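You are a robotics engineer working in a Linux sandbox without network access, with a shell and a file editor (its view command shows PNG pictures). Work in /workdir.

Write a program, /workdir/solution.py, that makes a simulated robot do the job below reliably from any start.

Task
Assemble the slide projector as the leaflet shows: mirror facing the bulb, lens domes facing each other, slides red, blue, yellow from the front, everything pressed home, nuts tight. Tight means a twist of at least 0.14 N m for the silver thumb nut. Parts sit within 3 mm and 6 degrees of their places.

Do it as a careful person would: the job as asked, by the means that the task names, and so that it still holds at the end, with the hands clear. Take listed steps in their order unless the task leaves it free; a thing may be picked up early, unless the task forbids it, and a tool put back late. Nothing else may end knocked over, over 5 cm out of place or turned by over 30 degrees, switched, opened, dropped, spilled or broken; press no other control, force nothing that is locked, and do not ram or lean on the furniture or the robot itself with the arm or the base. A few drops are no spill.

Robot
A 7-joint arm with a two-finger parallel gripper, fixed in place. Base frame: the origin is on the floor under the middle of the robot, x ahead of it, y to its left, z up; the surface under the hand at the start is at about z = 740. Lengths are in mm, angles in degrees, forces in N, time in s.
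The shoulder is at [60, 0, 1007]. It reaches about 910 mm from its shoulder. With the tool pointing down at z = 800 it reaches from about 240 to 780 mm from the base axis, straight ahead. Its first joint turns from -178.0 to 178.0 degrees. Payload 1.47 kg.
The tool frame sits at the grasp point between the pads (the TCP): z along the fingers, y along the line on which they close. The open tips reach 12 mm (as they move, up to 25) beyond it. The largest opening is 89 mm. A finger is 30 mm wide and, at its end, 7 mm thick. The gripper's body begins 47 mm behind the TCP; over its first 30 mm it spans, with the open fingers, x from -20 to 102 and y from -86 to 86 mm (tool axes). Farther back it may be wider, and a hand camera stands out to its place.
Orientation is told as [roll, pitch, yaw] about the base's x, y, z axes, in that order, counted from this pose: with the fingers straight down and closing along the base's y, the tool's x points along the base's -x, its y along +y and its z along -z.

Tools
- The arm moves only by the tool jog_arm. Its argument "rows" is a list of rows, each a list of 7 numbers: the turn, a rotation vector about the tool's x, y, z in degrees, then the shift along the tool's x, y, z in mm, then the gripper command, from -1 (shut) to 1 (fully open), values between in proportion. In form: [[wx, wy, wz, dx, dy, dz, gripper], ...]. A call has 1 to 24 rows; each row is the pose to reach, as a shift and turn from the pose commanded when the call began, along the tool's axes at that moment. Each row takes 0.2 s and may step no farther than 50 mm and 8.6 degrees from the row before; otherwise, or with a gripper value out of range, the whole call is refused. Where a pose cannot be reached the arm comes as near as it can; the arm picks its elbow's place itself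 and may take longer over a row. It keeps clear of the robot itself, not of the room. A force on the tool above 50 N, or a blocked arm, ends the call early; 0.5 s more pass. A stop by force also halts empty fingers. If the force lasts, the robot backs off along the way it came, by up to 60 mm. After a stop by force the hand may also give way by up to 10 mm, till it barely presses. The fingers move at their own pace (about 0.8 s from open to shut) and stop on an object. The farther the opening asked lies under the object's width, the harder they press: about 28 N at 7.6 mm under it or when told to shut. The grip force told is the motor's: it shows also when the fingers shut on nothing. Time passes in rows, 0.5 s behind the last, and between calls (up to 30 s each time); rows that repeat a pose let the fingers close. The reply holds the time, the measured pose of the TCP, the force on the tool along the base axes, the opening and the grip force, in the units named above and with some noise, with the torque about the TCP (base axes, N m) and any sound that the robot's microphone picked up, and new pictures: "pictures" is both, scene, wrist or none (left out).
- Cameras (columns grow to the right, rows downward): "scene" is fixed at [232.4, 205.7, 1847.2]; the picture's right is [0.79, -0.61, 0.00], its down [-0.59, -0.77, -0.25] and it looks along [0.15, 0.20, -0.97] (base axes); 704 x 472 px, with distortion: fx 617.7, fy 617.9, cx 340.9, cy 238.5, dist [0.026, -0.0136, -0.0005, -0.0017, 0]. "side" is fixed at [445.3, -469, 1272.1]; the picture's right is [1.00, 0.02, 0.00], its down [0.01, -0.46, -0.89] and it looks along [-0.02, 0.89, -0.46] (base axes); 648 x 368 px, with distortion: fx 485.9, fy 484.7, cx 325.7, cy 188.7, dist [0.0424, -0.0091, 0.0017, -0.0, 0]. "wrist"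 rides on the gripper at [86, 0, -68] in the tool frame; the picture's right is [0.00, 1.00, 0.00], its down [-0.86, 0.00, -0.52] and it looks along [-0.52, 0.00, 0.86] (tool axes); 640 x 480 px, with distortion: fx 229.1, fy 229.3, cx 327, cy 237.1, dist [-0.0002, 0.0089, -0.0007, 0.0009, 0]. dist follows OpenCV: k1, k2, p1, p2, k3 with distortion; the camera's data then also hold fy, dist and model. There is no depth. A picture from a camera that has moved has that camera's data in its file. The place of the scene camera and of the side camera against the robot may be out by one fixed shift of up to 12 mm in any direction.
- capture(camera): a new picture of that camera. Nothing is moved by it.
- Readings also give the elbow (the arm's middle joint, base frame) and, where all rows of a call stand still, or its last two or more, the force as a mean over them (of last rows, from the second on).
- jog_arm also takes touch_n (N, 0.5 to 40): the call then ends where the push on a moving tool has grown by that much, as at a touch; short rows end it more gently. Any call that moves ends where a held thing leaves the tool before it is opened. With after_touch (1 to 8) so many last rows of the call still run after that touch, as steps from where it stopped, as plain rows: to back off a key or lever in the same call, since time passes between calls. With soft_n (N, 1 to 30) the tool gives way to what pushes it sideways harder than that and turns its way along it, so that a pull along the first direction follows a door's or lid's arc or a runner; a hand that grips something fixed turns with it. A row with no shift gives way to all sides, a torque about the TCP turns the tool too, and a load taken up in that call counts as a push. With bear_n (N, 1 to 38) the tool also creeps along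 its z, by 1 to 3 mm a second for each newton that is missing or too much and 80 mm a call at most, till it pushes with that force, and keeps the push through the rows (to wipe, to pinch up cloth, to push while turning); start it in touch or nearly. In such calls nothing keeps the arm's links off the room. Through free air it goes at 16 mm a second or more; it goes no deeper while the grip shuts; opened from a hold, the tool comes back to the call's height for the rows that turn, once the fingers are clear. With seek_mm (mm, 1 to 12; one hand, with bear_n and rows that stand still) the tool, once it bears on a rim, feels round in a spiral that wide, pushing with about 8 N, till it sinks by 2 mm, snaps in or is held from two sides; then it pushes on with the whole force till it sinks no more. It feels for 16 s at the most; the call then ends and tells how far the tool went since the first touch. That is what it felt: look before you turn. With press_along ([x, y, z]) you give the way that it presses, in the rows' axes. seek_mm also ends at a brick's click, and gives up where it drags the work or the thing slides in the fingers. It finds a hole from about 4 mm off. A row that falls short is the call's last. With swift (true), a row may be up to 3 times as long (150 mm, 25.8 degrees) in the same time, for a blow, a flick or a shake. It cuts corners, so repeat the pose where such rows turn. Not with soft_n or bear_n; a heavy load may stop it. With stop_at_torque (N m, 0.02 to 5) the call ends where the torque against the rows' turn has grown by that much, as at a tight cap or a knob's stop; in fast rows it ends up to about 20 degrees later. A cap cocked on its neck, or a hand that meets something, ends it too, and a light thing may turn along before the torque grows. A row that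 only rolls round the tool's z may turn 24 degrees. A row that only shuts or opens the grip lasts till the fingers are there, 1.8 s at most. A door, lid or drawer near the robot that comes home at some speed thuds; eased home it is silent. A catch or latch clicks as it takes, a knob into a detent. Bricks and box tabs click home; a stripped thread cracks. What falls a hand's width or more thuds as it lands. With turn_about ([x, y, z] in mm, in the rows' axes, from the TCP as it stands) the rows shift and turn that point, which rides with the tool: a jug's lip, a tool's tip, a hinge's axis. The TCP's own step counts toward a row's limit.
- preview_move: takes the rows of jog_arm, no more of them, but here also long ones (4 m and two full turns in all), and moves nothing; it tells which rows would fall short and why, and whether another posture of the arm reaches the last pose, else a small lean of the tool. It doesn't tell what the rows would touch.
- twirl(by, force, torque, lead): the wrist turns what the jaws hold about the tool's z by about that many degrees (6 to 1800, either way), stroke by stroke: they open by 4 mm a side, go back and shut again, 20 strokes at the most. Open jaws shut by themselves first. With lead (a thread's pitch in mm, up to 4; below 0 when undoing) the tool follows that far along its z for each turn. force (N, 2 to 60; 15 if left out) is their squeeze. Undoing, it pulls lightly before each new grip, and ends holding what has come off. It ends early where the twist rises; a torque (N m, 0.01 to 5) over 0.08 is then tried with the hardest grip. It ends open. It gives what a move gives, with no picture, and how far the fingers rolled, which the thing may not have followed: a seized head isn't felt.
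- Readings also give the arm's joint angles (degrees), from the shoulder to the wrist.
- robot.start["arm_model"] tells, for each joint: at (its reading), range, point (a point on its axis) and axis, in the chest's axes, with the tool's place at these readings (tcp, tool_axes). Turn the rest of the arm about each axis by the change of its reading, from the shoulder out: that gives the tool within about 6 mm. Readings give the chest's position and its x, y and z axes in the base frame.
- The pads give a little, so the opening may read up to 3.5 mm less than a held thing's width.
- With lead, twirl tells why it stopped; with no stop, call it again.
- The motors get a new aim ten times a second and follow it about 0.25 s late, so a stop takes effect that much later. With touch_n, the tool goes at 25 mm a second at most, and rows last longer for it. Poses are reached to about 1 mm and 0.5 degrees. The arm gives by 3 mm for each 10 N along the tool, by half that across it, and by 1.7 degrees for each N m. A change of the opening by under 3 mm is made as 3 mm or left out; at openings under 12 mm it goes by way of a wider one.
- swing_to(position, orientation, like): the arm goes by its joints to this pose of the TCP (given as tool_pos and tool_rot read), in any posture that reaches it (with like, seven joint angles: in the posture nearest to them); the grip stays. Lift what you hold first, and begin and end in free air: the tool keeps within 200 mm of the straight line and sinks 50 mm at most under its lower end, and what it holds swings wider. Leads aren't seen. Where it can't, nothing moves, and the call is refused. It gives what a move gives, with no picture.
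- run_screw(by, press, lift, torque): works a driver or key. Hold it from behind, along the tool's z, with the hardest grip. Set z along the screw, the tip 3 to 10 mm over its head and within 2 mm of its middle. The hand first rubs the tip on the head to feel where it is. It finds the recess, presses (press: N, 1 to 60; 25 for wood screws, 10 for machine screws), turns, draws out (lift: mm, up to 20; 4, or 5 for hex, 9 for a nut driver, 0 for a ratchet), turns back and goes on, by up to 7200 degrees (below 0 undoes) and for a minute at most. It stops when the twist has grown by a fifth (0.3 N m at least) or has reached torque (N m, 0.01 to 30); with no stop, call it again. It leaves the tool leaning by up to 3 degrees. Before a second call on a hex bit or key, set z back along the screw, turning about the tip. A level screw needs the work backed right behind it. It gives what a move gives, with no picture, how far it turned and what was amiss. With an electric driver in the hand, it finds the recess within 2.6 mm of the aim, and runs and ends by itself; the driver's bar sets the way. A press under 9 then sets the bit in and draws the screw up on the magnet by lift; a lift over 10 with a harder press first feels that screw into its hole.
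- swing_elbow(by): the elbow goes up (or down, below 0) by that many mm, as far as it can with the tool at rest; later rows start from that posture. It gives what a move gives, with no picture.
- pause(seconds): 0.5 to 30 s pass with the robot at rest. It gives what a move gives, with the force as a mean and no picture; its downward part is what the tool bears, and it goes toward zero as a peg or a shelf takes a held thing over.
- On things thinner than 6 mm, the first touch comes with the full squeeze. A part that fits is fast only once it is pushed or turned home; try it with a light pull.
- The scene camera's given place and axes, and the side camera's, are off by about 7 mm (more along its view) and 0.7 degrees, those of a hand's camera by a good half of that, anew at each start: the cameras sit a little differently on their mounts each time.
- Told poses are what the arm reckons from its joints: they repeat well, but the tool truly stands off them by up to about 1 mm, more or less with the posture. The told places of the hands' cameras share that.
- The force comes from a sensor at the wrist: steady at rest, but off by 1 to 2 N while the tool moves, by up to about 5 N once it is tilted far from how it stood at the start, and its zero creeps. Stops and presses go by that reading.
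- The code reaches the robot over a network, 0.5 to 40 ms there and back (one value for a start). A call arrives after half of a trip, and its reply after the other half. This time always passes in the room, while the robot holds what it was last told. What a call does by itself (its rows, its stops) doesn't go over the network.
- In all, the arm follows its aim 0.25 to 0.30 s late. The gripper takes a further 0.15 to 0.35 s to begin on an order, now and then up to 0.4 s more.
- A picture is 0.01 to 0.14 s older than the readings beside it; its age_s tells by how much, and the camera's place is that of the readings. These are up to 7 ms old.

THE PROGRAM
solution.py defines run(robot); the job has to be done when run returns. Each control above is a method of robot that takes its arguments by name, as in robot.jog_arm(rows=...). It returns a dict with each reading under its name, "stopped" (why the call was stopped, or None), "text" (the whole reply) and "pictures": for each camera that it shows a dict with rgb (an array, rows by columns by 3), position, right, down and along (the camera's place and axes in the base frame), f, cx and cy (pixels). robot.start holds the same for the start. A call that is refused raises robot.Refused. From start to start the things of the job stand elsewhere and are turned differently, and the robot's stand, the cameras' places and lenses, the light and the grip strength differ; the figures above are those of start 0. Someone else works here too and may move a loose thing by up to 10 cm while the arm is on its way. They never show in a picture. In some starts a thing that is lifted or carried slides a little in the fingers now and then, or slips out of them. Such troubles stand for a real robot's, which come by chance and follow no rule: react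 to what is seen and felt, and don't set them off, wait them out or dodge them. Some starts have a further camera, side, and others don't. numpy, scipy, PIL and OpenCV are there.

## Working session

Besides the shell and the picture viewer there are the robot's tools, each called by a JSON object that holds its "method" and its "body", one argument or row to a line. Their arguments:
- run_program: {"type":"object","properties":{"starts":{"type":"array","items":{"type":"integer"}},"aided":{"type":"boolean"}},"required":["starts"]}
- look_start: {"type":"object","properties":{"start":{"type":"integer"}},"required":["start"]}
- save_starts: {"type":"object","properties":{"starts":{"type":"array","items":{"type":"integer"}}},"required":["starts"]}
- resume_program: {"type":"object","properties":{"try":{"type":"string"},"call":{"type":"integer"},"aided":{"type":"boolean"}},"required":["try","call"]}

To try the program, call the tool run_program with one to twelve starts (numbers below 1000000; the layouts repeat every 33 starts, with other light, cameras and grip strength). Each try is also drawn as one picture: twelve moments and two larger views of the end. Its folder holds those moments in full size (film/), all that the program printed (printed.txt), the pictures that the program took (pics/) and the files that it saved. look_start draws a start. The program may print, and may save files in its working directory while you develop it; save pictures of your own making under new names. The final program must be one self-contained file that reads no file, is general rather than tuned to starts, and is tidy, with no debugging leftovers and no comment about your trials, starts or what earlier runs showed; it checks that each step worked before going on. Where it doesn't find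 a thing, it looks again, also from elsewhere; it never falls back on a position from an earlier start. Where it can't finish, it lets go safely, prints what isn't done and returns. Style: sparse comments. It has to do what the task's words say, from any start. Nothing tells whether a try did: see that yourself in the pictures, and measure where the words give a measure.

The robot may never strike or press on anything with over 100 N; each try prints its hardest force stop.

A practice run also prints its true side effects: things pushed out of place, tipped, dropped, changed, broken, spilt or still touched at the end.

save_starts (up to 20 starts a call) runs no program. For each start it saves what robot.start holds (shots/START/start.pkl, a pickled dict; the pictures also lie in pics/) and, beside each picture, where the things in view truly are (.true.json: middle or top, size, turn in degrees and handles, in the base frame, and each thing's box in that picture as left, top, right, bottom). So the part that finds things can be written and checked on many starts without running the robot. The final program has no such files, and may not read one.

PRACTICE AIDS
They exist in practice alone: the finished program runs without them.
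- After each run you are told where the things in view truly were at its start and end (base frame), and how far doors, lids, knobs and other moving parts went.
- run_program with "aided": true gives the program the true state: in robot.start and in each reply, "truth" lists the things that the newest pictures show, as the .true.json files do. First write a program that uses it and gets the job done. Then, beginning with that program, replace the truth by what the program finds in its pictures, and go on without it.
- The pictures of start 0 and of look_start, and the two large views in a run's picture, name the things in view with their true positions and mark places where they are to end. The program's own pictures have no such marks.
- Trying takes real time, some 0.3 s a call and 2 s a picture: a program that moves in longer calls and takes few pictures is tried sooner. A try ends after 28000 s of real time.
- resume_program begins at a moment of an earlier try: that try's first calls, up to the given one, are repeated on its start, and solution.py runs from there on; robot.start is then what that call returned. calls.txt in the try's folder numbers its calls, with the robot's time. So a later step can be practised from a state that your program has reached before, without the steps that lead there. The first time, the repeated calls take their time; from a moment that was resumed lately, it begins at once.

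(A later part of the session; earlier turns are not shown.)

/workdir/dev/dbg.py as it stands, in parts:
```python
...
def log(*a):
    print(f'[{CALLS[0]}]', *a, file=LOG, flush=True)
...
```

```bash
cd /workdir && cat src/e_arm.py src/f_plan.py src/g_steps.py
```

```text
# ---------------------------------------------------------------- the arm

DOWN = np.diag([-1.0, 1, -1])
FULL_OPENING = 88.8
MAX_STRETCH = 645


def reading_pose(reading):
    return pose(reading['tool_pos'], Rotation.from_euler('xyz', reading['tool_rot'], degrees=True).as_matrix() @ DOWN)


def between(A, B, share):
    turn = rotvec(B[:3, :3] @ A[:3, :3].T)
    return pose(A[:3, 3] + share * (B[:3, 3] - A[:3, 3]), rot(turn, share) @ A[:3, :3])


def line(A, B, step=40.0, turn=7.5):
    """Evenly spaced poses after A up to B."""
    n = max(norm(B[:3, 3] - A[:3, 3]) / step, norm(rotvec(B[:3, :3] @ A[:3, :3].T)) / turn)
    n = max(1, int(np.ceil(n)))
    return [between(A, B, k / n) for k in range(1, n + 1)]


class Kinematics:
    def __init__(self, start):
        model = start['arm_model']
        chest = pose(start['chest position'], np.array(start['chest axes']).T)
        self.zero, self.limits = np.array(model['at']), np.array(model['range'])
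        self.points, self.axes = apply(chest, model['point']), unit(np.array(model['axis']) @ chest[:3, :3].T)
        self.tool = chest @ pose(model['tcp'], orthonormal(np.array(model['tool_axes']).T))
        self.shoulder = self.points[1]

    def forward(self, q):
        """The tool's pose, and a point and the axis of each joint."""
        R, t = np.eye(3), np.zeros(3)
        points, axes = np.empty((7, 3)), np.empty((7, 3))
        for i, angle in enumerate(q - self.zero):
            points[i], axes[i] = R @ self.points[i] + t, R @ self.axes[i]
            R = R @ rot(self.axes[i], angle)
            t = points[i] - R @ self.points[i]
        return pose(t, R) @ self.tool, points, axes

    def bearing(self, point):
        return heading(point - self.shoulder)

    def stretch(self, T):
        """The least distance from shoulder to wrist with the tool at T."""
        rel = T[:3, 3] - 247 * T[:3, 2] - self.shoulder
        along = rel @ T[:3, 2]
        return np.hypot(along, np.sqrt(max(rel @ rel - along ** 2, 0)) - 76)

    def roll(self, T):
        """About the last joint's angle with the tool at T."""
        return wrap(self.bearing(T[:3, 3] - 247 * T[:3, 2]) - heading(aligning(T[:3, 2], -Z) @ T[:3, 0]))

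    def solve(self, T, seed=None):
        """Joint angles for a tool pose, elbow up and clear of the limits, or None."""
        if self.stretch(T) > MAX_STRETCH:
            return None
        if seed is None:
            seed = [self.bearing(T[:3, 3] - 247 * T[:3, 2]), 30, 0, 95, 0, 50, np.clip(self.roll(T), -160, 160)]
        q = np.array(seed, float)
        low, high = self.limits[:, 0] + 6, self.limits[:, 1] - 6
        low[3] = 28
        for i in range(40):
            now, points, axes = self.forward(q)
            turn = cv2.Rodrigues(T[:3, :3] @ now[:3, :3].T)[0][:, 0]
            error = np.r_[T[:3, 3] - now[:3, 3], 200 * turn]
            if norm(error) < 0.5 and i > 6:
                return q
            J = np.vstack([np.cross(axes, now[:3, 3] - points).T, 200 * axes.T])
            inverse = J.T @ np.linalg.inv(J @ J.T + 30 * np.eye(6))
            wish = -q * [0, 0, 0.4, 0, 0.1, 0, 0] * (i < 6)
            step = np.degrees(inverse @ error) + wish - inverse @ J @ wish
            q = np.clip(q + step * min(1, 25 / max(np.abs(step).max(), 1e-9)), low, high)
        return None


class Arm:
    def __init__(self, robot):
        self.robot, self.reading = robot, robot.start
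        self.kin = Kinematics(robot.start)
        self.opening, self.snapped = FULL_OPENING, False

    @property
    def T(self):
        return reading_pose(self.reading)

    @property
    def joints(self):
        return np.array(self.reading['joint angles'])

    @property
    def width(self):
        return self.reading['grip_width']

    @property
    def force(self):
        return np.array(self.reading['contact_force'])

    def call(self, name, **arguments):
        self.reading = getattr(self.robot, name)(**arguments)
        self.snapped |= any(line.startswith('heard') and 'snap' in line for line in self.reading['text'].splitlines())
        return self.reading['stopped']

    def follow(self, path, origin=None, **options):
        """Runs through tool poses, reckoned from `origin` or the measured pose. Returns why it was stopped."""
        path = list(path)
        while path:
            here, origin = self.T if origin is None else origin, None
            rows, last = [], np.zeros(6)
            grip = float(np.clip(2 * self.opening / FULL_OPENING - 1, -1, 1))
            while path and len(rows) < 24 and norm(last[:3]) < 120:
                rel = inv(here) @ path[0]
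                step = np.r_[rotvec(rel[:3, :3]), rel[:3, 3]] - last
                excess = max(norm(step[:3]) / 8.4, norm(step[3:]) / 49)
                last = last + step / (1 if excess <= 1 else np.ceil(excess))
                rows.append([*map(float, last), grip])
                if excess <= 1:
                    path.pop(0)
            stopped = self.call('jog_arm', rows=rows, **options)
            if stopped:
                return stopped
        return None

    def move(self, T, step=40.0, **options):
        return self.follow(line(self.T, T, step), **options)

    def grip(self, opening):
        self.opening = opening
        return self.follow([self.T])

    def descend(self, goal, heights, touch):
        """Sinks through the heights over a pose until a touch, averaging out the servo error on the first three."""
        origin = self.T
        for k, height in enumerate(heights[:3], 2):
            T = shifted(goal, height * Z)
            stopped = self.follow(line(origin, T, 5), origin, touch_n=touch)
            if stopped:
                return stopped
            origin = between(T, self.T, 1 / k)
        return self.follow([shifted(goal, height * Z) for height in heights[3:]], origin, touch_n=touch)

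    def bear(self, force, **options):
        """Pushes straight down with a force."""
        return self.follow([self.T] * 6, bear_n=force, press_along=(-self.T[2, :3]).tolist(), **options)


# ---------------------------------------------------------------- grips and clearance

# Ways to pinch each part: closing direction, width, the point between the pads, and a handicap.
PINCHES = {
    'bulb': [(Y, 23.4, (0, 0, 42), 0), (Y, 23.4, (0, 0, 34), 0.3), (Y, 23.4, (0, 0, 22), 1.5), (Z, 57, (0, 0, 28.5), 2)],
    'knob': [(Y, 27.5, (0, 0, 13), 0)],
    'mirror': [(Y, 55.8, (0, 0, 50), 0), (X, 7.8, (0, 0, 54), 1)],
    'lens': [(Y, 55.8, (0, 0, 50), 0), (X, 7.8, (0, 0, 54), 2)],
    'filter': [(Y, 55.8, (0, 0, 50), 0), (X, 7.8, (0, 0, 54), 1)],
    'house': [(Y, 76.5, (-3, 0, 62), 0)] + [(Y, 76.5, (x, 0, 62), 2.5) for x in (-30, 25)]
             + [(rot(Z, a) @ X, 34, (CHIMNEY_X, 0, 89), 3 + abs(a) / 30) for a in (-45, -30, -15, 0, 15, 30, 45)],
    'cowl': [(Y, 41, (0, 0, 12), 0)],
    'barrel': [(Z, 68, (0, 0, 0), 0), (Y, 50.5, (0, 0, 22), 0.3)],
    'strap': [(X, 22, (0, y, 5), abs(y) / 60) for y in (-28, 0, 28)],
    'nut': [(Y, 21.6, (0, 0, 10), 0)],
    'carrier': [(Y, 73.6, (0, 0, 34), 0), (X, 9.9, (0, 29, 36), 1.5), (X, 9.9, (0, -29, 36), 1.5)],
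    'slide': [(X, 3, (0, 0, 44), 0), (Y, 49.8, (0, 0, 42), 2)],
}
TWO_WAY = ('filter', 'strap', 'carrier') + SLIDES


class Hold:
    """A grip on a part: the tool's pose in the part's frame."""

    def __init__(self, T, width, cost):
        self.T, self.width, self.cost = T, width, cost


@lru_cache(None)
def holds(name):
    """All grips that give the pads enough to bear on, best first."""
    shape, found = shape_of(name), []
    pad = np.mgrid[-14:15:2, :1, -37:0:2].reshape(3, -1).T
    for closing, width, point, handicap in PINCHES[kind_of(name).split()[-1]]:
        top = X if closing is Z else Z
        widest = shape.depths(point + closing * (width / 2 - 1) + np.outer((-3.5, 0, 3.5), np.cross(closing, top))).min()
        signs = (1,) if name in ROUND and closing is not Z else (1, -1)
        leans = (0,) if closing is Z else range(-135, 136, 15)
        for sign, lean, bite, aside in itertools.product(signs, leans, (-3, 0, 3, 6, 9, 13), (0, 8)):
            if aside and not 0 < abs(lean) < 75:
                continue
            y, z = sign * closing, rot(closing, lean) @ -top
            T = pose(point + z * (bite - tip_length(width)) + aside * unit(top - z * (z @ top)),
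                     np.c_[np.cross(y, z), y, z])
            sunk = [apply(T, pad + (0, s * (width / 2 - 1), tip_length(width))) for s in (-1, 1)]
            depth = np.array([shape.depths(points).min(1) for points in sunk])
            touching = pad[(depth < widest + 0.15).all(0)]
            if len(touching) < 3 or depth.min() < widest - 0.8:
                continue
            x, _, z = touching.mean(0)
            margin = min(15 - abs(x), -z, 9)
            if margin > 2.5 and hand_shape(round(width + 8)).depths(apply(inv(T), shape.skin[::3])).min() > 1.5:
                found.append(Hold(T, width, handicap + aside / 16 + 3 / norm(touching.std(0)) + 6 / margin))
    return sorted(found, key=lambda hold: hold.cost)


def likenesses(name, T):
    """The poses in which a part looks the same as at T."""
    angles = range(0, 360, 15) if name in ROUND else (0, 180) if name in TWO_WAY else (0,)
    return [T @ pose(R=rot(Z, a)) for a in angles]


class Space:
    """The room that the known bodies leave to the hand."""

    def __init__(self, world, kin, *without):
        self.world, self.kin = world, kin
        points = np.concatenate([apply(b.T, b.shape.skin) for b in world.without(*without)] + [np.zeros((1, 3))])
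        self.points = np.float32(points[points[:, 2] > TABLE_Z + 10.5])

    def gap(self, shape, T, limit=12):
        """The distance from a shape at T to the nearest body, up to the limit."""
        near = self.points[self.points[:, 2] > apply(T, shape.corners)[:, 2].min() - limit]
        local = (near - np.float32(T[:3, 3])) @ np.float32(T[:3, :3])
        local = local[(np.abs(local - shape.middle) < shape.size / 2 + limit).all(1)]
        return shape.depths(local).min(initial=limit)

    def height(self, T, width):
        """How far the hand is over the table and the boards."""
        hand = hand_shape(round(width))
        corners = apply(T, (hand.centre[:, None] + CUBE * hand.half[:, None]).reshape(-1, 3))
        return (corners[:, 2] - self.world.ground(corners)).min()

    def strain(self, T, rise=0):
        """A quick measure of how awkward a tool pose is for the arm."""
        stretch = max(self.kin.stretch(T), self.kin.stretch(shifted(T, rise * Z)))
        tilt = angle_between(T[:3, 2], -Z)
        if stretch > MAX_STRETCH or tilt > 80:
            return np.inf
        return (tilt / 25) ** 2 + (max(0, stretch - 610) / 25) ** 2 + (self.kin.roll(T) / 150) ** 6

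    def rate(self, T, width, rise, gaps):
        """The cost of coming down to T with open fingers, and the best opening for it."""
        if self.height(T, width) < 1.4:
            return np.inf, None
        best = (np.inf, None)
        for gap in gaps:
            opening = min(width + 2 * gap, FULL_OPENING)
            room = gap
            for up, w in ((0, opening), (0, width), (12, opening), (25, opening), (45, opening)):
                if room > 1.2:
                    room = min(room, self.gap(hand_shape(round(w)), shifted(T, up * Z), gap))
            if room > 1.2 and 4 / room < best[0]:
                best = (4 / room, opening)
            if room >= gap:
                break
        if best[1] and any(self.kin.solve(shifted(T, up * Z)) is None for up in (0, rise)):
            return np.inf, None
        return best

    def best(self, hold, poses, rise, gaps, bound=np.inf):
        """The cheapest of a part's poses for a grip: cost, that pose and the opening."""
        best = (bound, None, None)
        for strain, i in sorted((self.strain(T @ hold.T, rise), i) for i, T in enumerate(poses)):
            if strain + 4 / gaps[0] >= best[0]:
                break
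            cost, opening = self.rate(poses[i] @ hold.T, hold.width, rise, gaps)
            if strain + cost < best[0]:
                best = (strain + cost, poses[i], opening)
        return best


PICK_GAPS, PLACE_GAPS = (10, 6, 3.5), (4,)


class Plan:
    def __init__(self, cost, hold, source, opening, target):
        self.cost, self.hold, self.source, self.opening, self.target = cost, hold, source, opening, target


def plan_move(space, name, source, targets, rise):
    """The best grip for taking a part from its source to one of the target poses, or None."""
    sources = likenesses(name, source) if name in ROUND else [source]
    ranked = [(hold.cost + min(space.strain(T @ hold.T, 50) for T in sources),
               min(space.strain(T @ hold.T, rise) for T in targets), hold) for hold in holds(name)]
    best = None
    for first, second, hold in sorted(ranked, key=lambda r: r[0] + r[1]):
        bound = best.cost if best else 40
        if first + second + 1.4 >= bound:
            break
        pick, at, opening = space.best(hold, sources, 50, PICK_GAPS, bound - hold.cost - second - 1)
        if opening:
            place, to, _ = space.best(hold, targets, rise, PLACE_GAPS, bound - hold.cost - pick)
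            if to is not None:
                best = Plan(hold.cost + pick + place, hold, at, opening, to)
    return best


def parkings(space, name, near):
    """Open, level places within easy reach, nearest first; for each, the poses that a part may take there."""
    world, margin = space.world, shape_of(name).reach + 12
    grid = np.mgrid[-700:700:20, -700:700:20, :1].reshape(3, -1).T + space.kin.shoulder * (1, 1, 0)
    grid = grid[(np.abs(norm((grid - space.kin.shoulder)[:, :2], axis=1) - 490) < 150) & world.on_table(grid, margin)]
    ring = np.array([margin * rot(Z, a)[0] for a in range(0, 360, 20)])
    grid = grid[(world.ground(grid[:, None] + ring) == world.ground(grid)[:, None]).all(1)]
    room = cKDTree(space.points[:, :2]).query(grid[:, :2])[0] - margin
    merit = np.minimum(room, 60) - 0.12 * norm((grid - near)[:, :2], axis=1)
    tried = []
    for i in np.argsort(-merit):
        if room[i] > 0 and len(tried) < 4 and all(norm(grid[i] - place) > 90 for place in tried):
            tried.append(grid[i])
            yield lambda R, place=grid[i]: [world.resting(name, rot(Z, a) @ R, place).T for a in range(0, 360, 30)]


def plan_detour(space, name, source, targets, rise, bound):
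    """A move to a parking place from which the part can be taken to its target, or None."""
    ways = [LYING] if name == 'bulb' else sorted(attitudes(name, True), key=lambda R: -R[2] @ source[2, :3])
    for parking in parkings(space, name, source[:3, 3]):
        for R in ways:
            best = None
            for T in parking(R)[:1 if name in ROUND and abs(R[2, 2]) > 0.9 else None]:
                first = plan_move(space, name, source, likenesses(name, T) if name in ROUND else [T], 20)
                second = first and (plan_move(space, name, T, targets, rise) if targets else Plan(0, *[None] * 4))
                if second and second.cost + first.cost / 2 < bound:
                    best, bound = first, second.cost + first.cost / 2
            if best:
                return best
    return None


def route(space, start, joints, goal, width, load=None):
    """Tool poses from start to goal, over a height at which hand and load stay clear, or None."""
    kin, shapes = space.kin, [(hand_shape(round(width)), np.eye(4))] + ([load] if load else [])

    def raised(T, z):
        up = shifted(T, Z * max(0, z - T[2, 3]))
        for _ in range(30):
            if kin.stretch(up) < max(MAX_STRETCH - 12, kin.stretch(T)) + 0.5:
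                break
            up = shifted(up, 4 * unit((kin.shoulder - up[:3, 3]) * (1, 1, 0)))
        return up

    def room(T):
        return min(space.gap(shape, T @ at, 15) for shape, at in shapes)

    ends = min(room(start), room(goal), 15)
    for z in (0, 880, 920, 960, 1000, 1050):
        first, last = raised(start, z), raised(goal, z)
        a, b = kin.solve(first, joints), kin.solve(last)
        if a is None or b is None:
            continue
        if norm(rotvec(last[:3, :3] @ first[:3, :3].T)) < 30 and norm((last - first)[:3, 3]) < 150 and abs(a - b)[6] < 90:
            middle = line(first, last, 15, 4)
        else:
            middle = [kin.forward(q)[0] for q in np.linspace(a, b, int(np.abs(b - a).max() / 1.5) + 2)[1:-1]] + [last]
        lowest = min(start[2, 3], goal[2, 3]) - 25
        if all(T[2, 3] > lowest and room(T) >= (ends - 1 if z == 0 else 15) for T in middle[::2]):
            return line(start, first) * (first is not start) + thinned(first, middle) + line(last, goal)
    return None


def thinned(start, poses):
    kept = [start]
    for T, following in zip(poses, poses[1:]):
        step = untwist(inv(kept[-1]) @ following)
        if norm(step[:3]) > 46 or norm(step[3:]) > 8:
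            kept.append(T)
    return kept[1:] + poses[-1:]


def viewpoint(space, point, distance, roll, width=FULL_OPENING):
    """A clear tool pose from which the hand camera sees a point, the camera `roll` round from the far side."""
    outward = rot(Z, space.kin.bearing(point))
    for farther, tilt in itertools.product((0, 40, 90), (0, 12, 24, 36, 48)):
        R = outward @ rot(Y, -tilt) @ rot(Z, 180 + roll) @ DOWN
        T = pose(point - R @ (30, 0, distance + farther), R)
        if (space.kin.stretch(T) < MAX_STRETCH - 10 and space.gap(hand_shape(round(width)), T, 25) >= 25
                and space.kin.solve(T) is not None):
            return T
    return None


# ---------------------------------------------------------------- the leaflet's steps

class Step:
    """Where a part belongs on its host, how far it runs in after first meeting it, and the push it gets."""

    def __init__(self, name, host, place, R, run, push):
        self.name, self.host, self.seat, self.run, self.push = name, host, pose(place, R), run, push


STEPS = [
    Step('bulb', 'bed', (SOCKET_X, 0, 29.3), UPRIGHT, 10, 15),
    Step('knob', 'bed', (PIN_X, PIN_Y, 24), UPRIGHT, 11, 12),
    Step('mirror', 'bed', (MIRROR_X, 0, 25.6), UPRIGHT, 26.5, 15),
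    Step('lens 1', 'bed', (REAR_LENS_X, 0, 25.6), UPRIGHT, 26.5, 15),
    Step('lens 2', 'bed', (FRONT_LENS_X, 0, 25.6), HALF_TURN, 26.5, 15),
    Step('filter', 'bed', (FILTER_X, 0, 25.6), UPRIGHT, 26.5, 15),
    Step('house', 'bed', (-76, 0, 19.7), UPRIGHT, 68, 15),
    Step('cowl', 'house', (CHIMNEY_X, 0, 86), UPRIGHT, 9, 12),
    Step('barrel', 'bed', (102, 0, 55.8), LYING, 20, 12),
    Step('strap', 'bed', (STUD_X, 0, 77), UPRIGHT, 19, 10),
    Step('nut 1', 'bed', (STUD_X, STUD_Y, 90.3), UPRIGHT, 5.5, 5),
    Step('nut 2', 'bed', (STUD_X, -STUD_Y, 90.3), UPRIGHT, 5.5, 5),
    Step('carrier', 'bed', (GATE_X, 0, 19.8), UPRIGHT, 11.2, 18),
    Step('red slide', 'carrier', (0, -SLIDE_PITCH, 17.3), UPRIGHT, 26, 5),
    Step('blue slide', 'carrier', (0, 0, 17.3), UPRIGHT, 26, 10),
    Step('yellow slide', 'carrier', (0, SLIDE_PITCH, 17.3), UPRIGHT, 26, 5),
]
SNAP_FITS, NUTS = ('knob', 'cowl'), ('nut 1', 'nut 2')
SNAP_FORCE = 38
NUT_TORQUE, THREAD_PITCH, THREAD_RUN = 0.24, 0.8, 5.3
```

```bash
cd /workdir && cat src/h_job.py
```

```text
# ---------------------------------------------------------------- the job

class Trouble(Exception):
    pass


LOOSE_PARTS = ('house', 'barrel', 'carrier', 'cowl', 'bulb', 'knob') + NUTS
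IN_HAND = (1.5, 0.25, 1.0, 0.5, 3, 0.5)
HOST_PLAY = {'bed': (2, 2, 0.2, 0.1, 0.1, 0.04), 'house': (2, 2, 0.3, 0.2, 0.2, 0.3),
             'carrier': (2, 2, 0.3, 0.2, 0.5, 0.3)}
CLOSE_REACHES = (8, 5, 3, 2, 1.5, 1.5)
HOVER = 50


class Job:
    def __init__(self, robot):
        self.arm, self.world, self.camera = Arm(robot), World(None), Camera()
        self.kin, self.faults = self.arm.kin, (Trouble, robot.Refused)
        self.held = self.grip = self.bearing = None
        self.lost, self.done = set(), []

    def space(self, *without):
        return Space(self.world, self.kin, *without)

    def check(self, stopped):
        if stopped:
            raise Trouble(stopped)

    def travel(self, goal):
        arm = self.arm
        load = self.held and (shape_of(self.held), self.grip)
        path = route(self.space(self.held), arm.T, arm.joints, goal, max(arm.width, arm.opening), load)
        if path is None:
            raise Trouble('no clear way for the hand')
        self.check(arm.follow(path))
        log('travel', len(path), untwist(inv(goal) @ arm.T), arm.joints.round())
        if norm(untwist(inv(goal) @ arm.T)) > 8:
            raise Trouble('the arm fell short')

    def rise(self, height=HOVER):
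        return self.arm.move(shifted(self.arm.T, height * Z), step=15)

    # Looking

    def look(self):
        arm = self.arm
        arm.follow([arm.T], pictures='wrist')
        return View(arm.reading['pictures']['wrist'], self.camera, arm.T, arm.width)

    def look_at(self, point, distance, rolls):
        views = []
        for roll in rolls:
            T = viewpoint(self.space(self.held), point, distance, roll)
            if T is not None:
                self.travel(T)
                views.append(self.look())
        return views

    def wide_views(self, turns=(-32, 0, 32)):
        views = []
        for turn in turns:
            outward = rot(Z, self.bearing + turn)
            self.travel(pose(self.kin.shoulder + outward @ (510, 0, 0), outward @ rot(Y, -35) @ HALF_TURN @ DOWN))
            views.append(self.look())
        return views

    def near_views(self, roll=80):
        places = sorted((body.middle for body in self.world.boards + [self.world['bed']]), key=self.kin.bearing)
        return [view for side, row in ((-roll, places[::-1]), (roll, places)) for x, y, _ in row
                for view in self.look_at(np.array([x, y, TABLE_Z + 20]), 170, [side])]

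    def survey(self):
        """Finds the table and everything on it, and calibrates the hand camera on the way."""
        arm = self.arm
        points = table_points(View(arm.robot.start['pictures']['scene'], Camera()))
        self.bearing = self.kin.bearing(np.median(points[norm(points[:, :2], axis=1) < 900], 0))
        arm.move(pose(np.r_[arm.T[:2, 3], 1000], arm.T[:3, :3]))
        views = self.wide_views()
        table = cv2.convexHull(np.float32(np.concatenate([table_points(view) for view in views])[:, :2]))[:, 0]
        for roll in (80, 50, 110):
            world = self.world = World(table)
            world.put(world.find_leaflet(world.evidence(views)))
            world.find_boards(views)
            world.put(world.find_bed(world.evidence(views)))
            world.put(world.search('house', world.evidence(views)))
            near = self.near_views(roll)
            views = views[:3] + near
            fit(world.without('leaflet'), views, world.without(), (8, 6, 4, 3), calibrate=True)
            world.find_racked(world.evidence(near))
            fit(world.without('leaflet'), views, world.without(), calibrate=True)
            log('fixtures', {b.name: round(agreement(b, views, world.without()), 2) for b in world.without()})
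            if all(agreement(body, views, world.without()) > 0.3 for body in world.boards + [world['bed']]):
                break
            self.camera.offset = np.eye(4)
        else:
            raise Trouble('the bed and the boards were not found')
        for name in LOOSE_PARTS:
            world.put(world.search(name, world.evidence(views, name)))
            log('found', name, np.array(world[name].scores), world[name].middle, angle_between(world[name].T[:3, 2], Z).round(1))
        fit(world.without('leaflet'), views, world.without(), (2, 1.5), calibrate=True)
        log('camera', untwist(self.camera.offset))
        keep('survey', views, world)

    def spot(self, name, views):
        """Measures a part where it is expected, and tells whether it is there."""
        world = self.world
        if not views:
            return False
        body = world.judge(rivals(name, world[name].T, STILL), world.evidence(views, name), CLOSE_REACHES)
        log('spot', name, body.change, np.array(body.scores))
        keep(name, views, world)
        if body.score < 0.45:
            return False
        world.put(body)
        return True

    def find(self, name):
        """Looks for a part around its last place, then all over the table."""
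        world, place = self.world, self.world[name].middle
        place[2] = TABLE_Z + 20
        self.arm.opening = FULL_OPENING
        for roll, region in ((60, dict(around=place, radius=150)), (80, {}), (120, {})):
            views = self.look_at(place, 190, (-roll, roll)) if region else self.near_views(roll) + self.wide_views()
            body = world.search(name, world.evidence(views, name), True, **region)
            log('find', name, np.array(body.scores), body.middle, body.T[2, :3])
            world.put(body)
            keep('find ' + name, views, world)
            close = self.look_at(body.middle, 80 + body.shape.reach, (-70, 70))
            world.put(world.search(name, world.evidence(close + views[:2], name), True, around=body.middle, radius=40))
            if self.spot(name, close):
                self.lost.discard(name)
                return
        raise Trouble('it was not found')

    def find_bed(self):
        world, place = self.world, self.world['bed'].middle
        views = self.look_at(place, 220, (-70, 70))
        rest = World(world.table, [body for body in world.without('bed', self.held) if body.name not in world.hosts])
        world.carry(rest.find_bed(rest.evidence(views), around=place, radius=140))
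        log('find bed', world['bed'].middle - place, np.array(world['bed'].scores))

    # Handling

    def take(self, name, plan):
        """Picks a part up. Gives up, with the hand clear, if the part isn't where the plan has it."""
        arm, world = self.arm, self.world
        planned = world[name]
        on_part = inv(planned.T) @ plan.source @ plan.hold.T
        log('take', name, round(plan.cost, 1), plan.hold.width, plan.opening, [round(angle_between((T @ plan.hold.T)[:3, 2], -Z)) for T in (plan.source, plan.target)])
        arm.opening = plan.opening
        self.travel(shifted(planned.T @ on_part, HOVER * Z))
        if not self.spot(name, [self.look()]):
            self.lost.add(name)
            return False
        if np.abs(untwist(inv(planned.T) @ world[name].T)).max() > 4:
            return False
        grasp = world[name].T @ on_part
        arm.descend(grasp, (35, 22, 12, 9, 6, 4, 2, 0), 6)
        log('down', untwist(inv(grasp) @ arm.T), arm.force)
        blocked = arm.T[2, 3] - grasp[2, 3] > 2.5
        if not blocked:
            arm.grip(0)
            log('grip', plan.hold.width, arm.width, arm.reading['finger_force'], arm.force, untwist(inv(grasp) @ arm.T))
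            if -3.5 < arm.width - plan.hold.width < 2 and arm.width > 1:
                self.held, self.grip = name, inv(plan.hold.T)
                self.check(self.rise())
                return True
            arm.grip(plan.opening)
        self.rise()
        plan.hold.cost += 1.5
        if blocked:
            self.lost.update([name] + self.neighbours(name))
        return False

    def neighbours(self, name):
        """The loose parts near a part, nearest first."""
        world = self.world
        gaps = {other: norm(world[other].middle - world[name].middle) - world[other].shape.reach
                for other in LOOSE_PARTS if other != name and other not in self.done}
        return [other for other in sorted(gaps, key=gaps.get) if gaps[other] < 110]

    def fetch(self, name, targets, rise):
        """Takes a part with a grip that suits one of the targets, regripping or clearing the way if need be."""
        world, parked = self.world, False

        def direct(*without):
            return plan_move(self.space(name, *without), name, world[name].T, targets, rise)

        def detour(bound, *without):
            return plan_detour(self.space(name, *without), name, world[name].T, targets, rise, bound)

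        def clear_way(helps):
            for other in self.neighbours(name):
                aside = helps(other) and plan_detour(self.space(other), other, world[other].T, [], 0, np.inf)
                if aside:
                    self.park(other, aside)
                    return True
            return False

        for _ in range(8):
            while self.lost:
                self.find(min(self.lost))
            plan = direct()
            if plan is None and clear_way(direct):
                continue
            cost = plan.cost if plan else np.inf
            first_leg = cost > (40 if parked else 12) and detour(cost)
            if first_leg:
                parked = self.park(name, first_leg)
            elif plan is None:
                if not clear_way(lambda other: detour(cost, other)):
                    self.lost.add(name)
            elif self.take(name, plan):
                return plan
        raise Trouble('it could not be picked up')

    def park(self, name, plan):
        """Moves a part to a free place, and tells whether it did."""
        log('park', name, plan.target[:3, 3])
        if not self.take(name, plan):
            return False
        self.set_down(plan.target)
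        return True

    def set_down(self, target):
        arm = self.arm
        self.travel(shifted(target, 25 * Z) @ inv(self.grip))
        self.measure_grip(self.look())
        stopped = arm.descend(target @ inv(self.grip), (18, 13, 9, *np.arange(7, -6, -1.5)), 3.5)
        self.check(stopped and 'left the tool' in stopped and stopped)
        self.release(target)

    def release(self, T):
        """Opens the fingers on a part that now rests at T, and lifts the hand off."""
        arm = self.arm
        self.world.put(Body(self.held, T))
        self.held = None
        arm.grip(min(arm.width + 2 * PLACE_GAPS[0], FULL_OPENING))
        self.rise()

    def measure_grip(self, view):
        """Finds how the part sits between the fingers, allowing for its having slid or swung."""
        world, name = self.world, self.held
        T, pads = view.tool @ self.grip, apply(view.tool, (0, 0, tip_length(view.width) - 8))
        guesses = [T] + [shifted(T, -drop * Z) for drop in (4, 8)]
        guesses += [turned(T, rot(view.tool[:3, 1], angle), pads) for angle in (-18, -9, 9, 18)]
        bodies = [Body(name, guess, IN_HAND, view.tool) for guess in guesses]
        scores = []
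        for body in bodies:
            fit([body], [view], world.without(name), (6, 4, 3, 2, 1.5, 1.5))
            scores.append(agreement(body, [view], world.without(name)) + 0.1 * (body is bodies[0]))
        world.put(bodies[np.argmax(scores)])
        log('in hand', untwist(inv(view.tool) @ world[name].T @ inv(self.grip)), np.array(scores))
        self.grip = inv(view.tool) @ world[name].T

    def aim(self, step, seat):
        """Hovers over the seat and measures part and host in one picture. Returns the tool's goal."""
        world = self.world
        for _ in range(2):
            self.travel(shifted(world[step.host].T @ seat, (step.run + 12) * Z) @ inv(self.grip))
            view = self.look()
            self.measure_grip(view)
            T = world[step.host].T
            host = Body(step.host, T, HOST_PLAY[step.host], T @ pose(seat[:3, 3]))
            fit([host], [view], world.without(), (6, 4, 3, 2, 1.5, 1.5))
            match, count = agreement(host, [view], world.without()), len(Outline(host, view, world.without()).points)
            log('aim', host.change, round(match, 2), count)
            keep(step.name + ' aim', [view], world)
            if count < 60 or match > 0.14:
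                if count >= 60:
                    world.carry(host)
                break
            self.find_bed()
        return world[step.host].T @ seat @ inv(self.grip)

    def insert(self, step, seat):
        """Lets the held part down into its seat by feel. Returns the tool's goal."""
        arm = self.arm
        heights = [step.run + 8, step.run + 5]
        while heights[-1] > -4:
            heights.append(heights[-1] - (4 if 7 < heights[-1] < step.run - 4 else 2.5 if heights[-1] > step.run + 3 else 1.5))

        def seated():
            if 'left the tool' in (arm.reading['stopped'] or ''):
                raise Trouble('it slipped out of the fingers')
            log('depth', arm.T[:3, 3] - goal[:3, 3], arm.force)
            return arm.T[2, 3] - goal[2, 3] < 3

        for x, y in ((0, 0), (0, 0), (0.6, 0.6), (-0.6, -0.6), (0.6, -0.6), (-0.6, 0.6)):
            goal = shifted(self.aim(step, seat), (x, y, 0))
            arm.descend(goal, heights, 4)
            if not seated():
                arm.bear(5) if step.name in SLIDES else arm.bear(max(step.push, 8), seek_mm=3)
            if seated():
                arm.bear(step.push)
                log('pressed', arm.T[:3, 3] - goal[:3, 3], arm.force)
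                arm.bear(1)
                return goal
            self.check(self.rise(goal[2, 3] + step.run + 12 - arm.T[2, 3]))
        raise Trouble('it does not go into its place')

    def press_home(self, name):
        """Pushes a snap fit down with the shut finger tips."""
        arm, body = self.arm, self.world[name]
        top = pose(apply(body.T, Z * body.shape.size[2]) + tip_length(0) * Z, aligning(arm.T[:3, 2], -Z) @ arm.T[:3, :3])
        if self.kin.solve(top, arm.joints) is None:
            top = arm.T
            top[:3, 3] = apply(body.T, Z * (body.shape.size[2] + 15 * abs(top[2, 0]))) - tip_length(0) * top[:3, 2]
        arm.opening = 0
        self.travel(shifted(top, 25 * Z))
        arm.descend(top, (15, 10, 7, *np.arange(5, -5, -1.5)), 4)
        for force in (20, 30, SNAP_FORCE, SNAP_FORCE):
            if not arm.snapped:
                arm.bear(force)
                log('press', force, arm.T[:3, 3] - top[:3, 3], arm.force)
        if not arm.snapped:
            arm.move(shifted(arm.T, -2.5 * Z), step=0.5)
            log('press more', arm.T[:3, 3] - top[:3, 3], arm.force)
        arm.bear(3)
        height = arm.T[2, 3] - top[2, 3]
        log('top', height)
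        self.rise(30)
        if not arm.snapped and height > 1.5:
            raise Trouble('it does not snap home')

    def tighten(self, goal):
        """Runs the nut in the hand down its stud until the twist holds."""
        arm = self.arm
        for _ in range(6):
            stopped = arm.call('twirl', by=1800, torque=NUT_TORQUE, lead=THREAD_PITCH)
            log('twirl', arm.T[:3, 3] - goal[:3, 3])
            if stopped and 'torque' in stopped:
                return
        raise Trouble('it does not get tight')

    def install(self, step):
        arm, world, name = self.arm, self.world, step.name
        plan = self.fetch(name, likenesses(name, world[step.host].T @ step.seat), step.run + 12)
        arm.snapped = False
        goal = self.insert(step, inv(world[step.host].T) @ plan.target)
        seat = world[step.host].T @ step.seat
        trial(self, step, goal)
        if name in NUTS:
            self.held = None
            self.tighten(goal)
            self.held, seat = name, shifted(seat, -THREAD_RUN * Z)
        self.release(seat)
        if name in SNAP_FITS and not arm.snapped:
            self.press_home(name)
        self.verify(step)
        world.hosts[name] = step.host
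        self.done.append(name)

    def verify(self, step):
        world, name = self.world, step.name
        view = self.look()
        body = Body(name, world[name].T, (2, 2, 1, 2, 2, 2))
        fit([body], [view], world.without(), (5, 3, 2, 1.5))
        log('verify', body.change, round(agreement(body, [view], world.without()), 2))
        keep(name + ' set', [view], world)

    def recover(self):
        """Gets the hand empty and clear after trouble."""
        arm, name = self.arm, self.held
        if name:
            self.lost.add(name)
            self.world.put(Body(name, arm.T @ self.grip))
            width = arm.width
            arm.grip(0)
            if arm.width > max(1, width - 2):
                self.rise()
                space = self.space(name)
                T = arm.T @ self.grip
                poses = [P for parking in parkings(space, name, T[:3, 3]) for R in attitudes(name, True) for P in parking(R)]
                target = space.best(Hold(inv(self.grip), arm.width, 0), poses, 25, PLACE_GAPS)[1]
                if target is not None:
                    self.set_down(target)
                    return
            self.held = None
        self.rise()

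    def work(self, steps=STEPS):
        for step in steps:
            log('==', step.name)
            mark(self, step)
            for attempt in range(5):
                try:
                    self.install(step)
                    break
                except self.faults as trouble:
                    log('TROUBLE', trouble)
                    self.recover()
                    if attempt == 4:
                        raise Trouble(f'{step.name}: {trouble}')

    def withdraw(self):
        self.arm.opening = FULL_OPENING
        self.wide_views([0])


def run(robot):
    job = Job(robot)
    try:
        job.survey()
        job.work()
    except job.faults as trouble:
        print('Stopped:', trouble)
    job.withdraw()
    missing = [step.name for step in STEPS if step.name not in job.done]
    print('Not done: ' + ', '.join(missing) if missing else 'The projector is assembled.')
```

```bash
cd /workdir && cat dev/dbg.py dev/base.py dev/build.py dev/plantest.py dev/chk.py; ls runs | tail -30
```

```text
import pickle, time, os, json
np.set_printoptions(precision=2, suppress=True, linewidth=200, legacy='1.25')
KEPT, CALLS = [], [0]
LOG = open('log.txt', 'w')
def log(*a):
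    print(f'[{CALLS[0]}]', *a, file=LOG, flush=True)
def keep(tag, views, world):
    d = dict(tag=tag, table=world.table, offset=views[0].camera.offset, bodies={b.name: b.T for b in world.without()},
             views=[dict(pic=v.picture, T=v.tool, w=v.width) for v in views])
    KEPT.append(0)
    pickle.dump(d, open(f'k{len(KEPT):03d}_{tag.replace(" ", "_")}.pkl', 'wb'))
_call = Arm.call
def call(self, name, **a):
    r = _call(self, name, **a)
    CALLS[0] += 1
    extra = [l for l in self.reading['text'].split('\n') if not l.startswith(('t:', 'tool_', 'contact_f', 'mean force', 'wrist_t', 'grip_w', 'finger_f', 'joint', 'elbow', 'chest', 'stopped in row')) and l.strip()]
    if extra or r and 'as was asked' not in r:
        log('   >>', r, extra)
    return r
Arm.call = call
def trial(job, step, goal):
    pass
def mark(job, step):
    w = job.world
    pickle.dump(dict(call=CALLS[0], table=w.table, hosts=w.hosts, bodies={b.name: b.T for b in w.without()}, offset=job.camera.offset,
                     bearing=job.bearing, done=job.done, lost=job.lost, opening=job.arm.opening), open(f'state_{step.name.replace(" ", "_")}.pkl', 'wb'))
def resume(path, only=None):
    def survey(job):
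        d = pickle.load(open('/workdir/runs/' + path, 'rb'))
        job.world = World(d['table'], [Body(n, T) for n, T in d['bodies'].items()])
        job.world.hosts, job.camera.offset, job.bearing, job.done, job.lost = d['hosts'], d['offset'], d['bearing'], d['done'], d['lost']
        job.arm.opening = d['opening']; CALLS[0] = d['call']
        STEPS[:] = [s for s in STEPS if s.name not in job.done][:only]
    Job.survey = survey
import sys,pickle,json,os,glob,time
sys.path.insert(0,'/workdir/dev')
exec(compile(''.join(open(f).read() for f in sorted(glob.glob('/workdir/src/*.py'))),'/tmp/all.py','exec'))
open('/tmp/all.py','w').write(''.join(open(f).read() for f in sorted(glob.glob('/workdir/src/*.py'))))
from PIL import Image
from mont import mont
from tr import truth
np.set_printoptions(precision=2,suppress=True,linewidth=170)
def load(st,run='009'):
    cam=Camera(); return [View(x['pic'],cam,x['T'],x['w']) for x in pickle.load(open(f'/workdir/runs/{run}_start{st}/shots.pkl','rb'))]
NAMES={'bed':'bed','mirror':'mirror','lens':'condenser','filter':'filter','house':'house','carrier':'carrier','red slide':'red glass','blue slide':'blue glass','yellow slide':'yellow glass','barrel':'barrel','strap':'strap','bulb':'bulb','cowl':'cowl','knob':'knob','nut':'nut'}
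def err(b,st):
    k=NAMES.get(b.name.rstrip(' 12'))
    if not k: return np.r_[b.middle,heading(b.T[:3,0])].round(0)
    t=min((x for x in truth(st) if k in x['name']),key=lambda x:norm(b.middle-x['centre']))
    ax=b.T[:3,2] if k=='barrel' else b.T[:3,0]
    return np.r_[b.middle-t['centre'],wrap(heading(ax)-t['yaw']),angle_between(b.T[:3,2],Z),t['tilt']].round(1)
def overlay(v,B,s=2,names=None,box=None):
    im=cv2.resize(v.rgb,None,fx=s,fy=s,interpolation=cv2.INTER_CUBIC); im=(255*(im/255)**0.8).astype('u1'); allu=[]
    for b in B:
        if names and b.name not in names: continue
        o=Outline(b,v,B)
        if not len(o.points): continue
        uv,_=o.locate(); allu.append(uv)
        for u in (uv+.5)*s-.5: cv2.circle(im,tuple(np.int32(np.round(u*16))),12,(255,0,255),-1,cv2.LINE_AA,4)
    if box:
        c=np.concatenate(allu) if allu else np.array([[320,240]]); c=(c.min(0)+c.max(0))/2*s
        return Image.fromarray(im).crop((int(c[0]-box[0]/2),int(c[1]-box[1]/2),int(c[0]+box[0]/2),int(c[1]+box[1]/2)))
    return Image.fromarray(im)
def kept(path):
    d=pickle.load(open(glob.glob('/workdir/runs/'+path)[0],'rb')); cam=Camera(); cam.offset=d['offset']; W=World(d['table'])
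    for n,T in d['bodies'].items(): W.put(Body(n,T))
    return [View(x['pic'],cam,x['T'],x['w']) for x in d['views']],W
def state(path):
    d=pickle.load(open('/workdir/runs/'+path,'rb')); W=World(d['table'],[Body(n,T) for n,T in d['bodies'].items()]); W.hosts=d['hosts']
    st=int(path.split('start')[1].split('/')[0])%33
    return W,Kinematics(pickle.load(open(f'/workdir/shots/{st}/start.pkl','rb')))
def tilt(T): return round(angle_between(T[:3,2],-Z))
import sys,glob
files=sorted(glob.glob('/workdir/src/*.py'))
s=''.join(open(f).read() for f in files)
for extra in sys.argv[1:]: s+='\n\n'+open(extra).read()
open('/workdir/solution.py','w').write(s.rstrip()+'\n')
exec(open('/workdir/dev/base.py').read())
def true_world(st):
    W=World(None); W.table=np.array([[-300,-300],[1200,-300],[1200,1200],[-300,1200.]]); T=truth(st)
    def get(k): return [x for x in T if k in x['name']]
    def U(x,z): return pose((*x['centre'][:2],z),rot(Z,x['yaw']))
    W.put(Body('bed',U(get('bed')[0],740)))
    ob=U(get('filter')[0],740)@pose((-55,85,0)); W.put(Body('optics board',ob))
    sb=U(get('red glass')[0],740)@pose((60,90,0)); W.put(Body('slides board',sb))
    for n,r in zip(('lens 1','mirror','lens 2','filter'),PLATE_RACKS): W.put(Body(n,ob@pose(r)))
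    for n,r in zip(('yellow slide','red slide','blue slide'),SLIDE_RACKS): W.put(Body(n,sb@pose(r)))
    W.put(Body('strap',sb@pose(STRAP_RACK))); W.put(Body('nut 2',sb@pose((98,-95,9))))
    for n in ('house','barrel','carrier','cowl','bulb','knob','nut 1'):
        x=get(NAMES[n.rstrip(' 1')])[0]; R=rot(Z,x['yaw'])
        if n=='barrel' or (n=='bulb' and x['tilt']>45): R=R@LYING
        b=Body(n,pose(np.array(x['centre'])-R@shape_of(n).middle,R))
        if n not in('barrel','bulb') and x['tilt']>2:
            b=min(W.leanings(W.resting(n,R,b.middle)),key=lambda c:abs(angle_between(c.T[:3,2],Z)-x['tilt']))
        W.put(b)
    return W
if __name__=='__main__':
  for st in map(int,sys.argv[1:]):
    W=true_world(st); kin=Kinematics(pickle.load(open(f'/workdir/shots/{st}/start.pkl','rb'))); o=[]; t=time.time()
    for s in STEPS:
        sp=Space(W,kin,s.name); tg=W[s.host].T@s.seat
        p=plan_move(sp,s.name,W[s.name].T,likenesses(s.name,tg),s.run+12)
        if p is None or p.cost>12:
            t1=time.time(); d=plan_detour(sp,s.name,W[s.name].T,likenesses(s.name,tg),s.run+12,p.cost if p else np.inf)
            o.append(f"{s.name.upper()} direct {p and round(p.cost,1)} detour {d and (round(d.cost,1),d.hold.width,[round(angle_between((T@d.hold.T)[:3,2],-Z)) for T in (d.source,d.target)])} {time.time()-t1:.0f}s")
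        else:
            a,b=(angle_between((T@p.hold.T)[:3,2],-Z) for T in (p.source,p.target))
            if p.cost>7.5: o.append(f'{s.name} c{p.cost:.1f} w{p.hold.width:.0f} t{a:.0f}/{b:.0f}')
        W.put(Body(s.name,tg))
    print(st,f'{time.time()-t:.0f}s',', '.join(o),flush=True)
"""usage: chk.py < text of 'truly, at the end' lines"""
import sys,re,numpy as np
DUE={'mirror':[(-139,0,796,0)],'condenser':[(-66,0,796,0),(-16,0,796,180)],'filter':[(-41,0,796,None)],'house':[(-76,0,808,0)],'carrier':[(28,0,781,None)],
'red glass':[(28,-58,802,None)],'blue glass':[(28,0,802,None)],'yellow glass':[(28,58,802,None)],'barrel':[(102,0,795.5,0)],'strap':[(94,0,821,None)],'bulb':[(-104,0,798,'r')],'cowl':[(-104,0,856,'r')],'knob':[(140,-49,773,'r')],'nut':[(94,37,831,'r'),(94,-37,831,'r')]}
for line in sys.stdin:
    items=re.findall(r'([a-z\- ]+) middle \[([-\d.]+), ([-\d.]+), ([-\d.]+)\], turned ([-\d.]+)',line)
    if not items: continue
    b=np.array(items[0][1:],float); c,s=np.cos(np.radians(b[3])),np.sin(np.radians(b[3])); out=[]
    for n,*v in items[1:]:
        v=np.array(v,float); d=v[:2]-b[:2]; p=np.array([c*d[0]+s*d[1],-s*d[0]+c*d[1],v[2]])
        k=[k for k in DUE if k in n][0]; due=min(DUE[k],key=lambda q:np.linalg.norm(p-q[:3])); a=v[3]-b[3]
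        a=0 if due[3]=='r' else (a+90)%180-90 if due[3] is None else (a-due[3]+180)%360-180
        out.append(f'{k} {np.linalg.norm(p-due[:3]):.1f}/{a:.0f}')
    print(', '.join(out))
004_start0
005_start0
006_start0
007_start0
008_start2
008_start21
009_start11
009_start13
009_start19
009_start20
009_start21
009_start26
009_start30
009_start35
009_start6
009_start9
010_start16
011_start16
012_start16
013_start1
014_start1
015_start3
016_start33
016_start34
016_start35
016_start39
016_start40
016_start46
016_start57
016_start59
```

```bash
cd /workdir && python3 - <<'E'
import re,glob,collections
S=collections.defaultdict(lambda:collections.defaultdict(list))
for f in sorted(glob.glob('runs/01[2-6]*/log.txt')):
    cur=None
    for l in open(f):
        m=re.match(r'\[\d+\] == (.*)',l)
        if m: cur=m[1]; continue
        num=lambda s:[float(x) for x in re.findall(r'-?\d+\.?\d*',s)]
        body=l.split('] ',1)[1] if '] ' in l else l
        if body.startswith('verify'): v=num(body); S[cur]['verify'].append(f'{v[6]:.2f}({v[2]:.1f})')
        if body.startswith('aim'): v=num(body); S[cur]['aim'].append(f'{v[6]:.2f}/{v[7]:.0f}')
        if body.startswith('in hand'): v=num(body); S[cur]['hand'].append(f'{max(v[6]-.1,*v[7:]):.2f}')
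        if body.startswith('depth'): v=num(body); S[cur]['depth'].append(f'{v[2]:.1f}')
for k,d in S.items():
    print(k)
    for kk,v in d.items(): print('   ',kk,' '.join(v[:14]))
E
```

```text
bulb 2.4 23.4 43.4 [1, 0]
    aim 0.45/0
knob 2.9 27.5 47.5 [3, 0]
    aim -0.24/-0
mirror 2.4 55.8 75.8 [0, 0]
    aim -0.33/1
lens 1 2.4 55.8 75.8 [1, 0]
    aim 0.14/-0
lens 2 2.5 55.8 75.8 [0, 0]
    aim -0.20/-0
filter 2.4 55.8 75.8 [0, 0]
    aim 0.52/-0
house 4.5 76.5 88.8 [13, 15]
    aim 0.00/0
cowl 2.9 41 61 [1, 0]
    aim 0.98/-0
barrel 2.2 68 88 [2, 0]
    aim -0.07/-0
strap 6.1 22 42 [0, 0]
    aim -0.04/0
nut 1 4.5 21.6 41.6 [3, 0]
    aim -0.02/-1
nut 2 4.3 21.6 41.6 [3, 0]
    aim -0.60/-0
carrier 2.5 73.6 88.8 [0, 0]
    aim -0.21/0
red slide 2.2 3 23 [1, 0]
    aim -0.00/-0
blue slide 2.2 3 23 [0, 0]
    aim -0.05/-1
yellow slide 2.2 3 23 [0, 0]
    aim -0.39/0
bulb
    hand 0.42 0.45 0.42 0.39 0.49 0.29 0.47 0.49 0.40
    aim 0.53/525 0.44/611 0.50/805 0.51/530 0.44/396 0.31/466 0.56/799 0.30/358 0.43/545
    depth -0.4 -0.4 0.1 0.1 5.9 -1.5 0.5 0.5 6.0 -2.5 -0.4 -0.4 7.8 -1.3
    verify 0.63(0.2) 0.49(0.2) 0.58(0.1) 0.54(0.1) 0.67(0.1) 0.50(0.1) 0.61(0.4) 0.62(0.2) 0.46(0.4)
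knob
    hand 0.59 0.39 0.39 0.43 0.31 0.52 0.13 0.09 0.13 0.34 0.33 0.50 0.56 0.45
    aim 0.22/169 0.26/225 0.40/396 0.19/181 0.48/493 0.33/237 0.49/756 0.52/789 0.44/983 0.44/974 0.44/962 0.44/995 0.29/196
    depth 8.9 -0.2 5.1 0.1 1.2 1.2 1.0 1.0 1.2 1.2 8.9 -1.0 11.0 8.4
    verify 0.61(0.1) 0.50(0.3) 0.56(0.0) 0.55(-0.0) 0.61(0.0) 0.56(0.1) 0.00(0.0) 0.52(-0.0) 0.52(0.2)
mirror
    hand 0.74 0.67 0.56 0.72 0.71 0.54 0.55 0.51
    aim 0.49/470 0.38/456 0.41/489 0.46/485 0.48/439 0.41/593 0.45/502 0.34/590
    depth 1.4 1.4 0.5 0.5 0.1 0.1 0.6 0.6 23.8 0.2 23.6 -1.7 0.2 0.2
    verify 0.51(0.4) 0.48(-0.6) 0.49(-0.3) 0.44(-0.0) 0.52(-0.2) 0.12(-0.3) 0.44(-0.1) 0.47(-0.6)
lens 1
    hand 0.66 0.66 0.65 0.71 0.69 0.69 0.70 0.68 0.65 0.68 0.69 0.71 0.64
    aim 0.53/608 0.45/598 0.25/407 0.52/597 0.53/588 0.15/433 0.16/427 0.15/430 0.15/523 0.18/547 0.16/536 0.37/418 0.28/405
    depth 0.5 0.5 0.4 0.4 0.0 0.0 0.2 0.2 24.4 -1.4 25.3 24.9 24.9 24.7
    verify 0.71(-0.1) 0.67(-0.0) 0.71(-0.1) 0.72(0.1) 0.72(-0.4) 0.69(-0.1) 0.71(-0.5) 0.62(0.1)
lens 2
    hand 0.72 0.69 0.65 0.69 0.74 0.70 0.77 0.62
    aim 0.51/522 0.41/528 0.52/491 0.49/539 0.48/482 0.29/529 0.47/586 0.48/551
    depth 23.9 0.1 0.3 0.3 0.4 0.4 0.4 0.4 -0.3 -0.3 24.3 -0.6 0.1 0.1
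    verify 0.68(-0.2) 0.67(-0.1) 0.72(-0.4) 0.67(-0.2) 0.63(-0.3) 0.65(-0.5) 0.73(-0.4) 0.67(-0.3)
filter
    hand 0.57 0.52 0.61 0.59 0.60 0.63 0.55 0.55
    aim 0.55/352 0.45/350 0.56/340 0.51/359 0.54/362 0.37/357 0.37/408 0.55/368
    depth 0.5 0.5 0.2 0.2 0.6 0.6 -0.1 -0.1 -0.4 -0.4 23.8 -0.8 -0.1 -0.1
    verify 0.74(0.0) 0.60(-0.2) 0.73(0.2) 0.74(-0.2) 0.78(-0.2) 0.73(-0.5) 0.69(-0.2) 0.70(-0.0)
house
    hand 0.56 0.63 0.59 0.84 0.80 0.81
    aim 0.53/193 0.25/303 0.51/193 0.38/142 0.00/0 0.31/186
    depth 0.8 0.8 0.3 0.3 0.5 0.5 30.9 -2.6 0.7 0.7 0.3 0.3
    verify 0.64(0.4) 0.65(0.0) 0.60(0.4) 0.83(-0.7) 0.79(0.4) 0.82(0.7)
cowl
    hand 0.38 0.59 0.25 0.56 0.64 0.71 0.58
    aim 0.82/129 0.77/101 0.78/131 0.55/210 0.60/130 0.62/141 0.79/127
    depth 0.4 0.4 -0.1 -0.1 0.5 0.5 7.5 0.2 6.8 -0.3 -0.1 -0.1 0.3 0.3
    verify 0.70(-0.3) 0.58(-0.7) 0.66(-0.6) 0.64(-0.8) 0.62(-0.2) 0.64(-0.6)
barrel
    hand 0.39 0.39 0.35 0.49 0.39 0.42
    aim 0.48/322 0.39/324 0.49/342 0.50/336 0.44/330
    depth -0.0 -0.0 1.4 1.4 2.5 2.5 0.6 0.6 0.8 0.8
    verify 0.56(-0.3) 0.38(0.6) 0.50(0.1) 0.55(-0.3) 0.46(0.2)
strap
    hand 0.66 0.77 0.85 0.80
    aim 0.43/358 0.52/359 0.52/372 0.48/361
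    depth 1.1 1.1 0.9 0.9 0.6 0.6 1.1 1.1
    verify 0.80(1.0) 0.78(1.0) 0.89(0.7) 0.80(0.9)
nut 1
    hand 0.50 0.61 0.48 0.36
    aim 0.25/285 0.28/262 0.52/327 0.31/302
    depth 1.7 1.7 1.3 1.3 1.0 1.0 0.7 0.7
    verify 0.51(0.5) 0.57(0.3) 0.64(0.4) 0.62(0.4)
nut 2
    hand 0.51 0.46 0.60 0.60 0.41 0.46
    aim 0.15/262 0.16/264 0.23/229 0.62/236 0.13/261 0.12/261
    depth 2.1 1.9 1.9 1.7 1.2 1.2 0.8 0.8 1.1 1.1
    verify 0.51(0.6) 0.51(0.3) 0.64(0.2) 0.59(0.4)
carrier
    hand 0.42 0.53 0.55 0.52
    aim 0.38/116 0.44/115 0.56/44 0.50/124
    depth 0.2 0.2 0.2 0.2 0.2 0.2 0.2 0.2
    verify 0.42(0.4) 0.57(0.3) 0.55(0.1) 0.55(0.2)
red slide
    hand 0.86 0.83 0.85 0.87
    aim 0.42/100 0.49/94 0.57/204 0.49/98
    depth 1.3 1.3 0.0 0.0 -0.1 -0.1 0.6 0.6
    verify 0.74(0.0) 0.79(0.1) 0.87(-0.0) 0.83(0.2)
blue slide
    hand 0.83 0.82 0.84 0.86 0.82
    aim 0.29/154 0.41/153 0.50/158 0.57/180 0.56/156
    depth 0.8 0.8 25.1 24.8 -0.3 -0.3 0.3 0.3 0.4 0.4
    verify 0.72(0.2) 0.77(-0.0) 0.78(0.1) 0.78(0.0)
yellow slide
    hand 0.80 0.73 0.76 0.76 0.78 0.80 0.78 0.79 0.84 0.83
    aim 0.41/180 0.36/105 0.44/100 0.42/102 0.38/97 0.42/107 0.39/101 0.47/103 0.53/178
    depth 1.1 1.1 5.5 5.5 5.5 5.2 31.6 31.2 30.3 30.5 30.6 30.3 30.4 30.2
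    verify 0.76(0.1) 0.83(0.1) 0.79(0.1)
```

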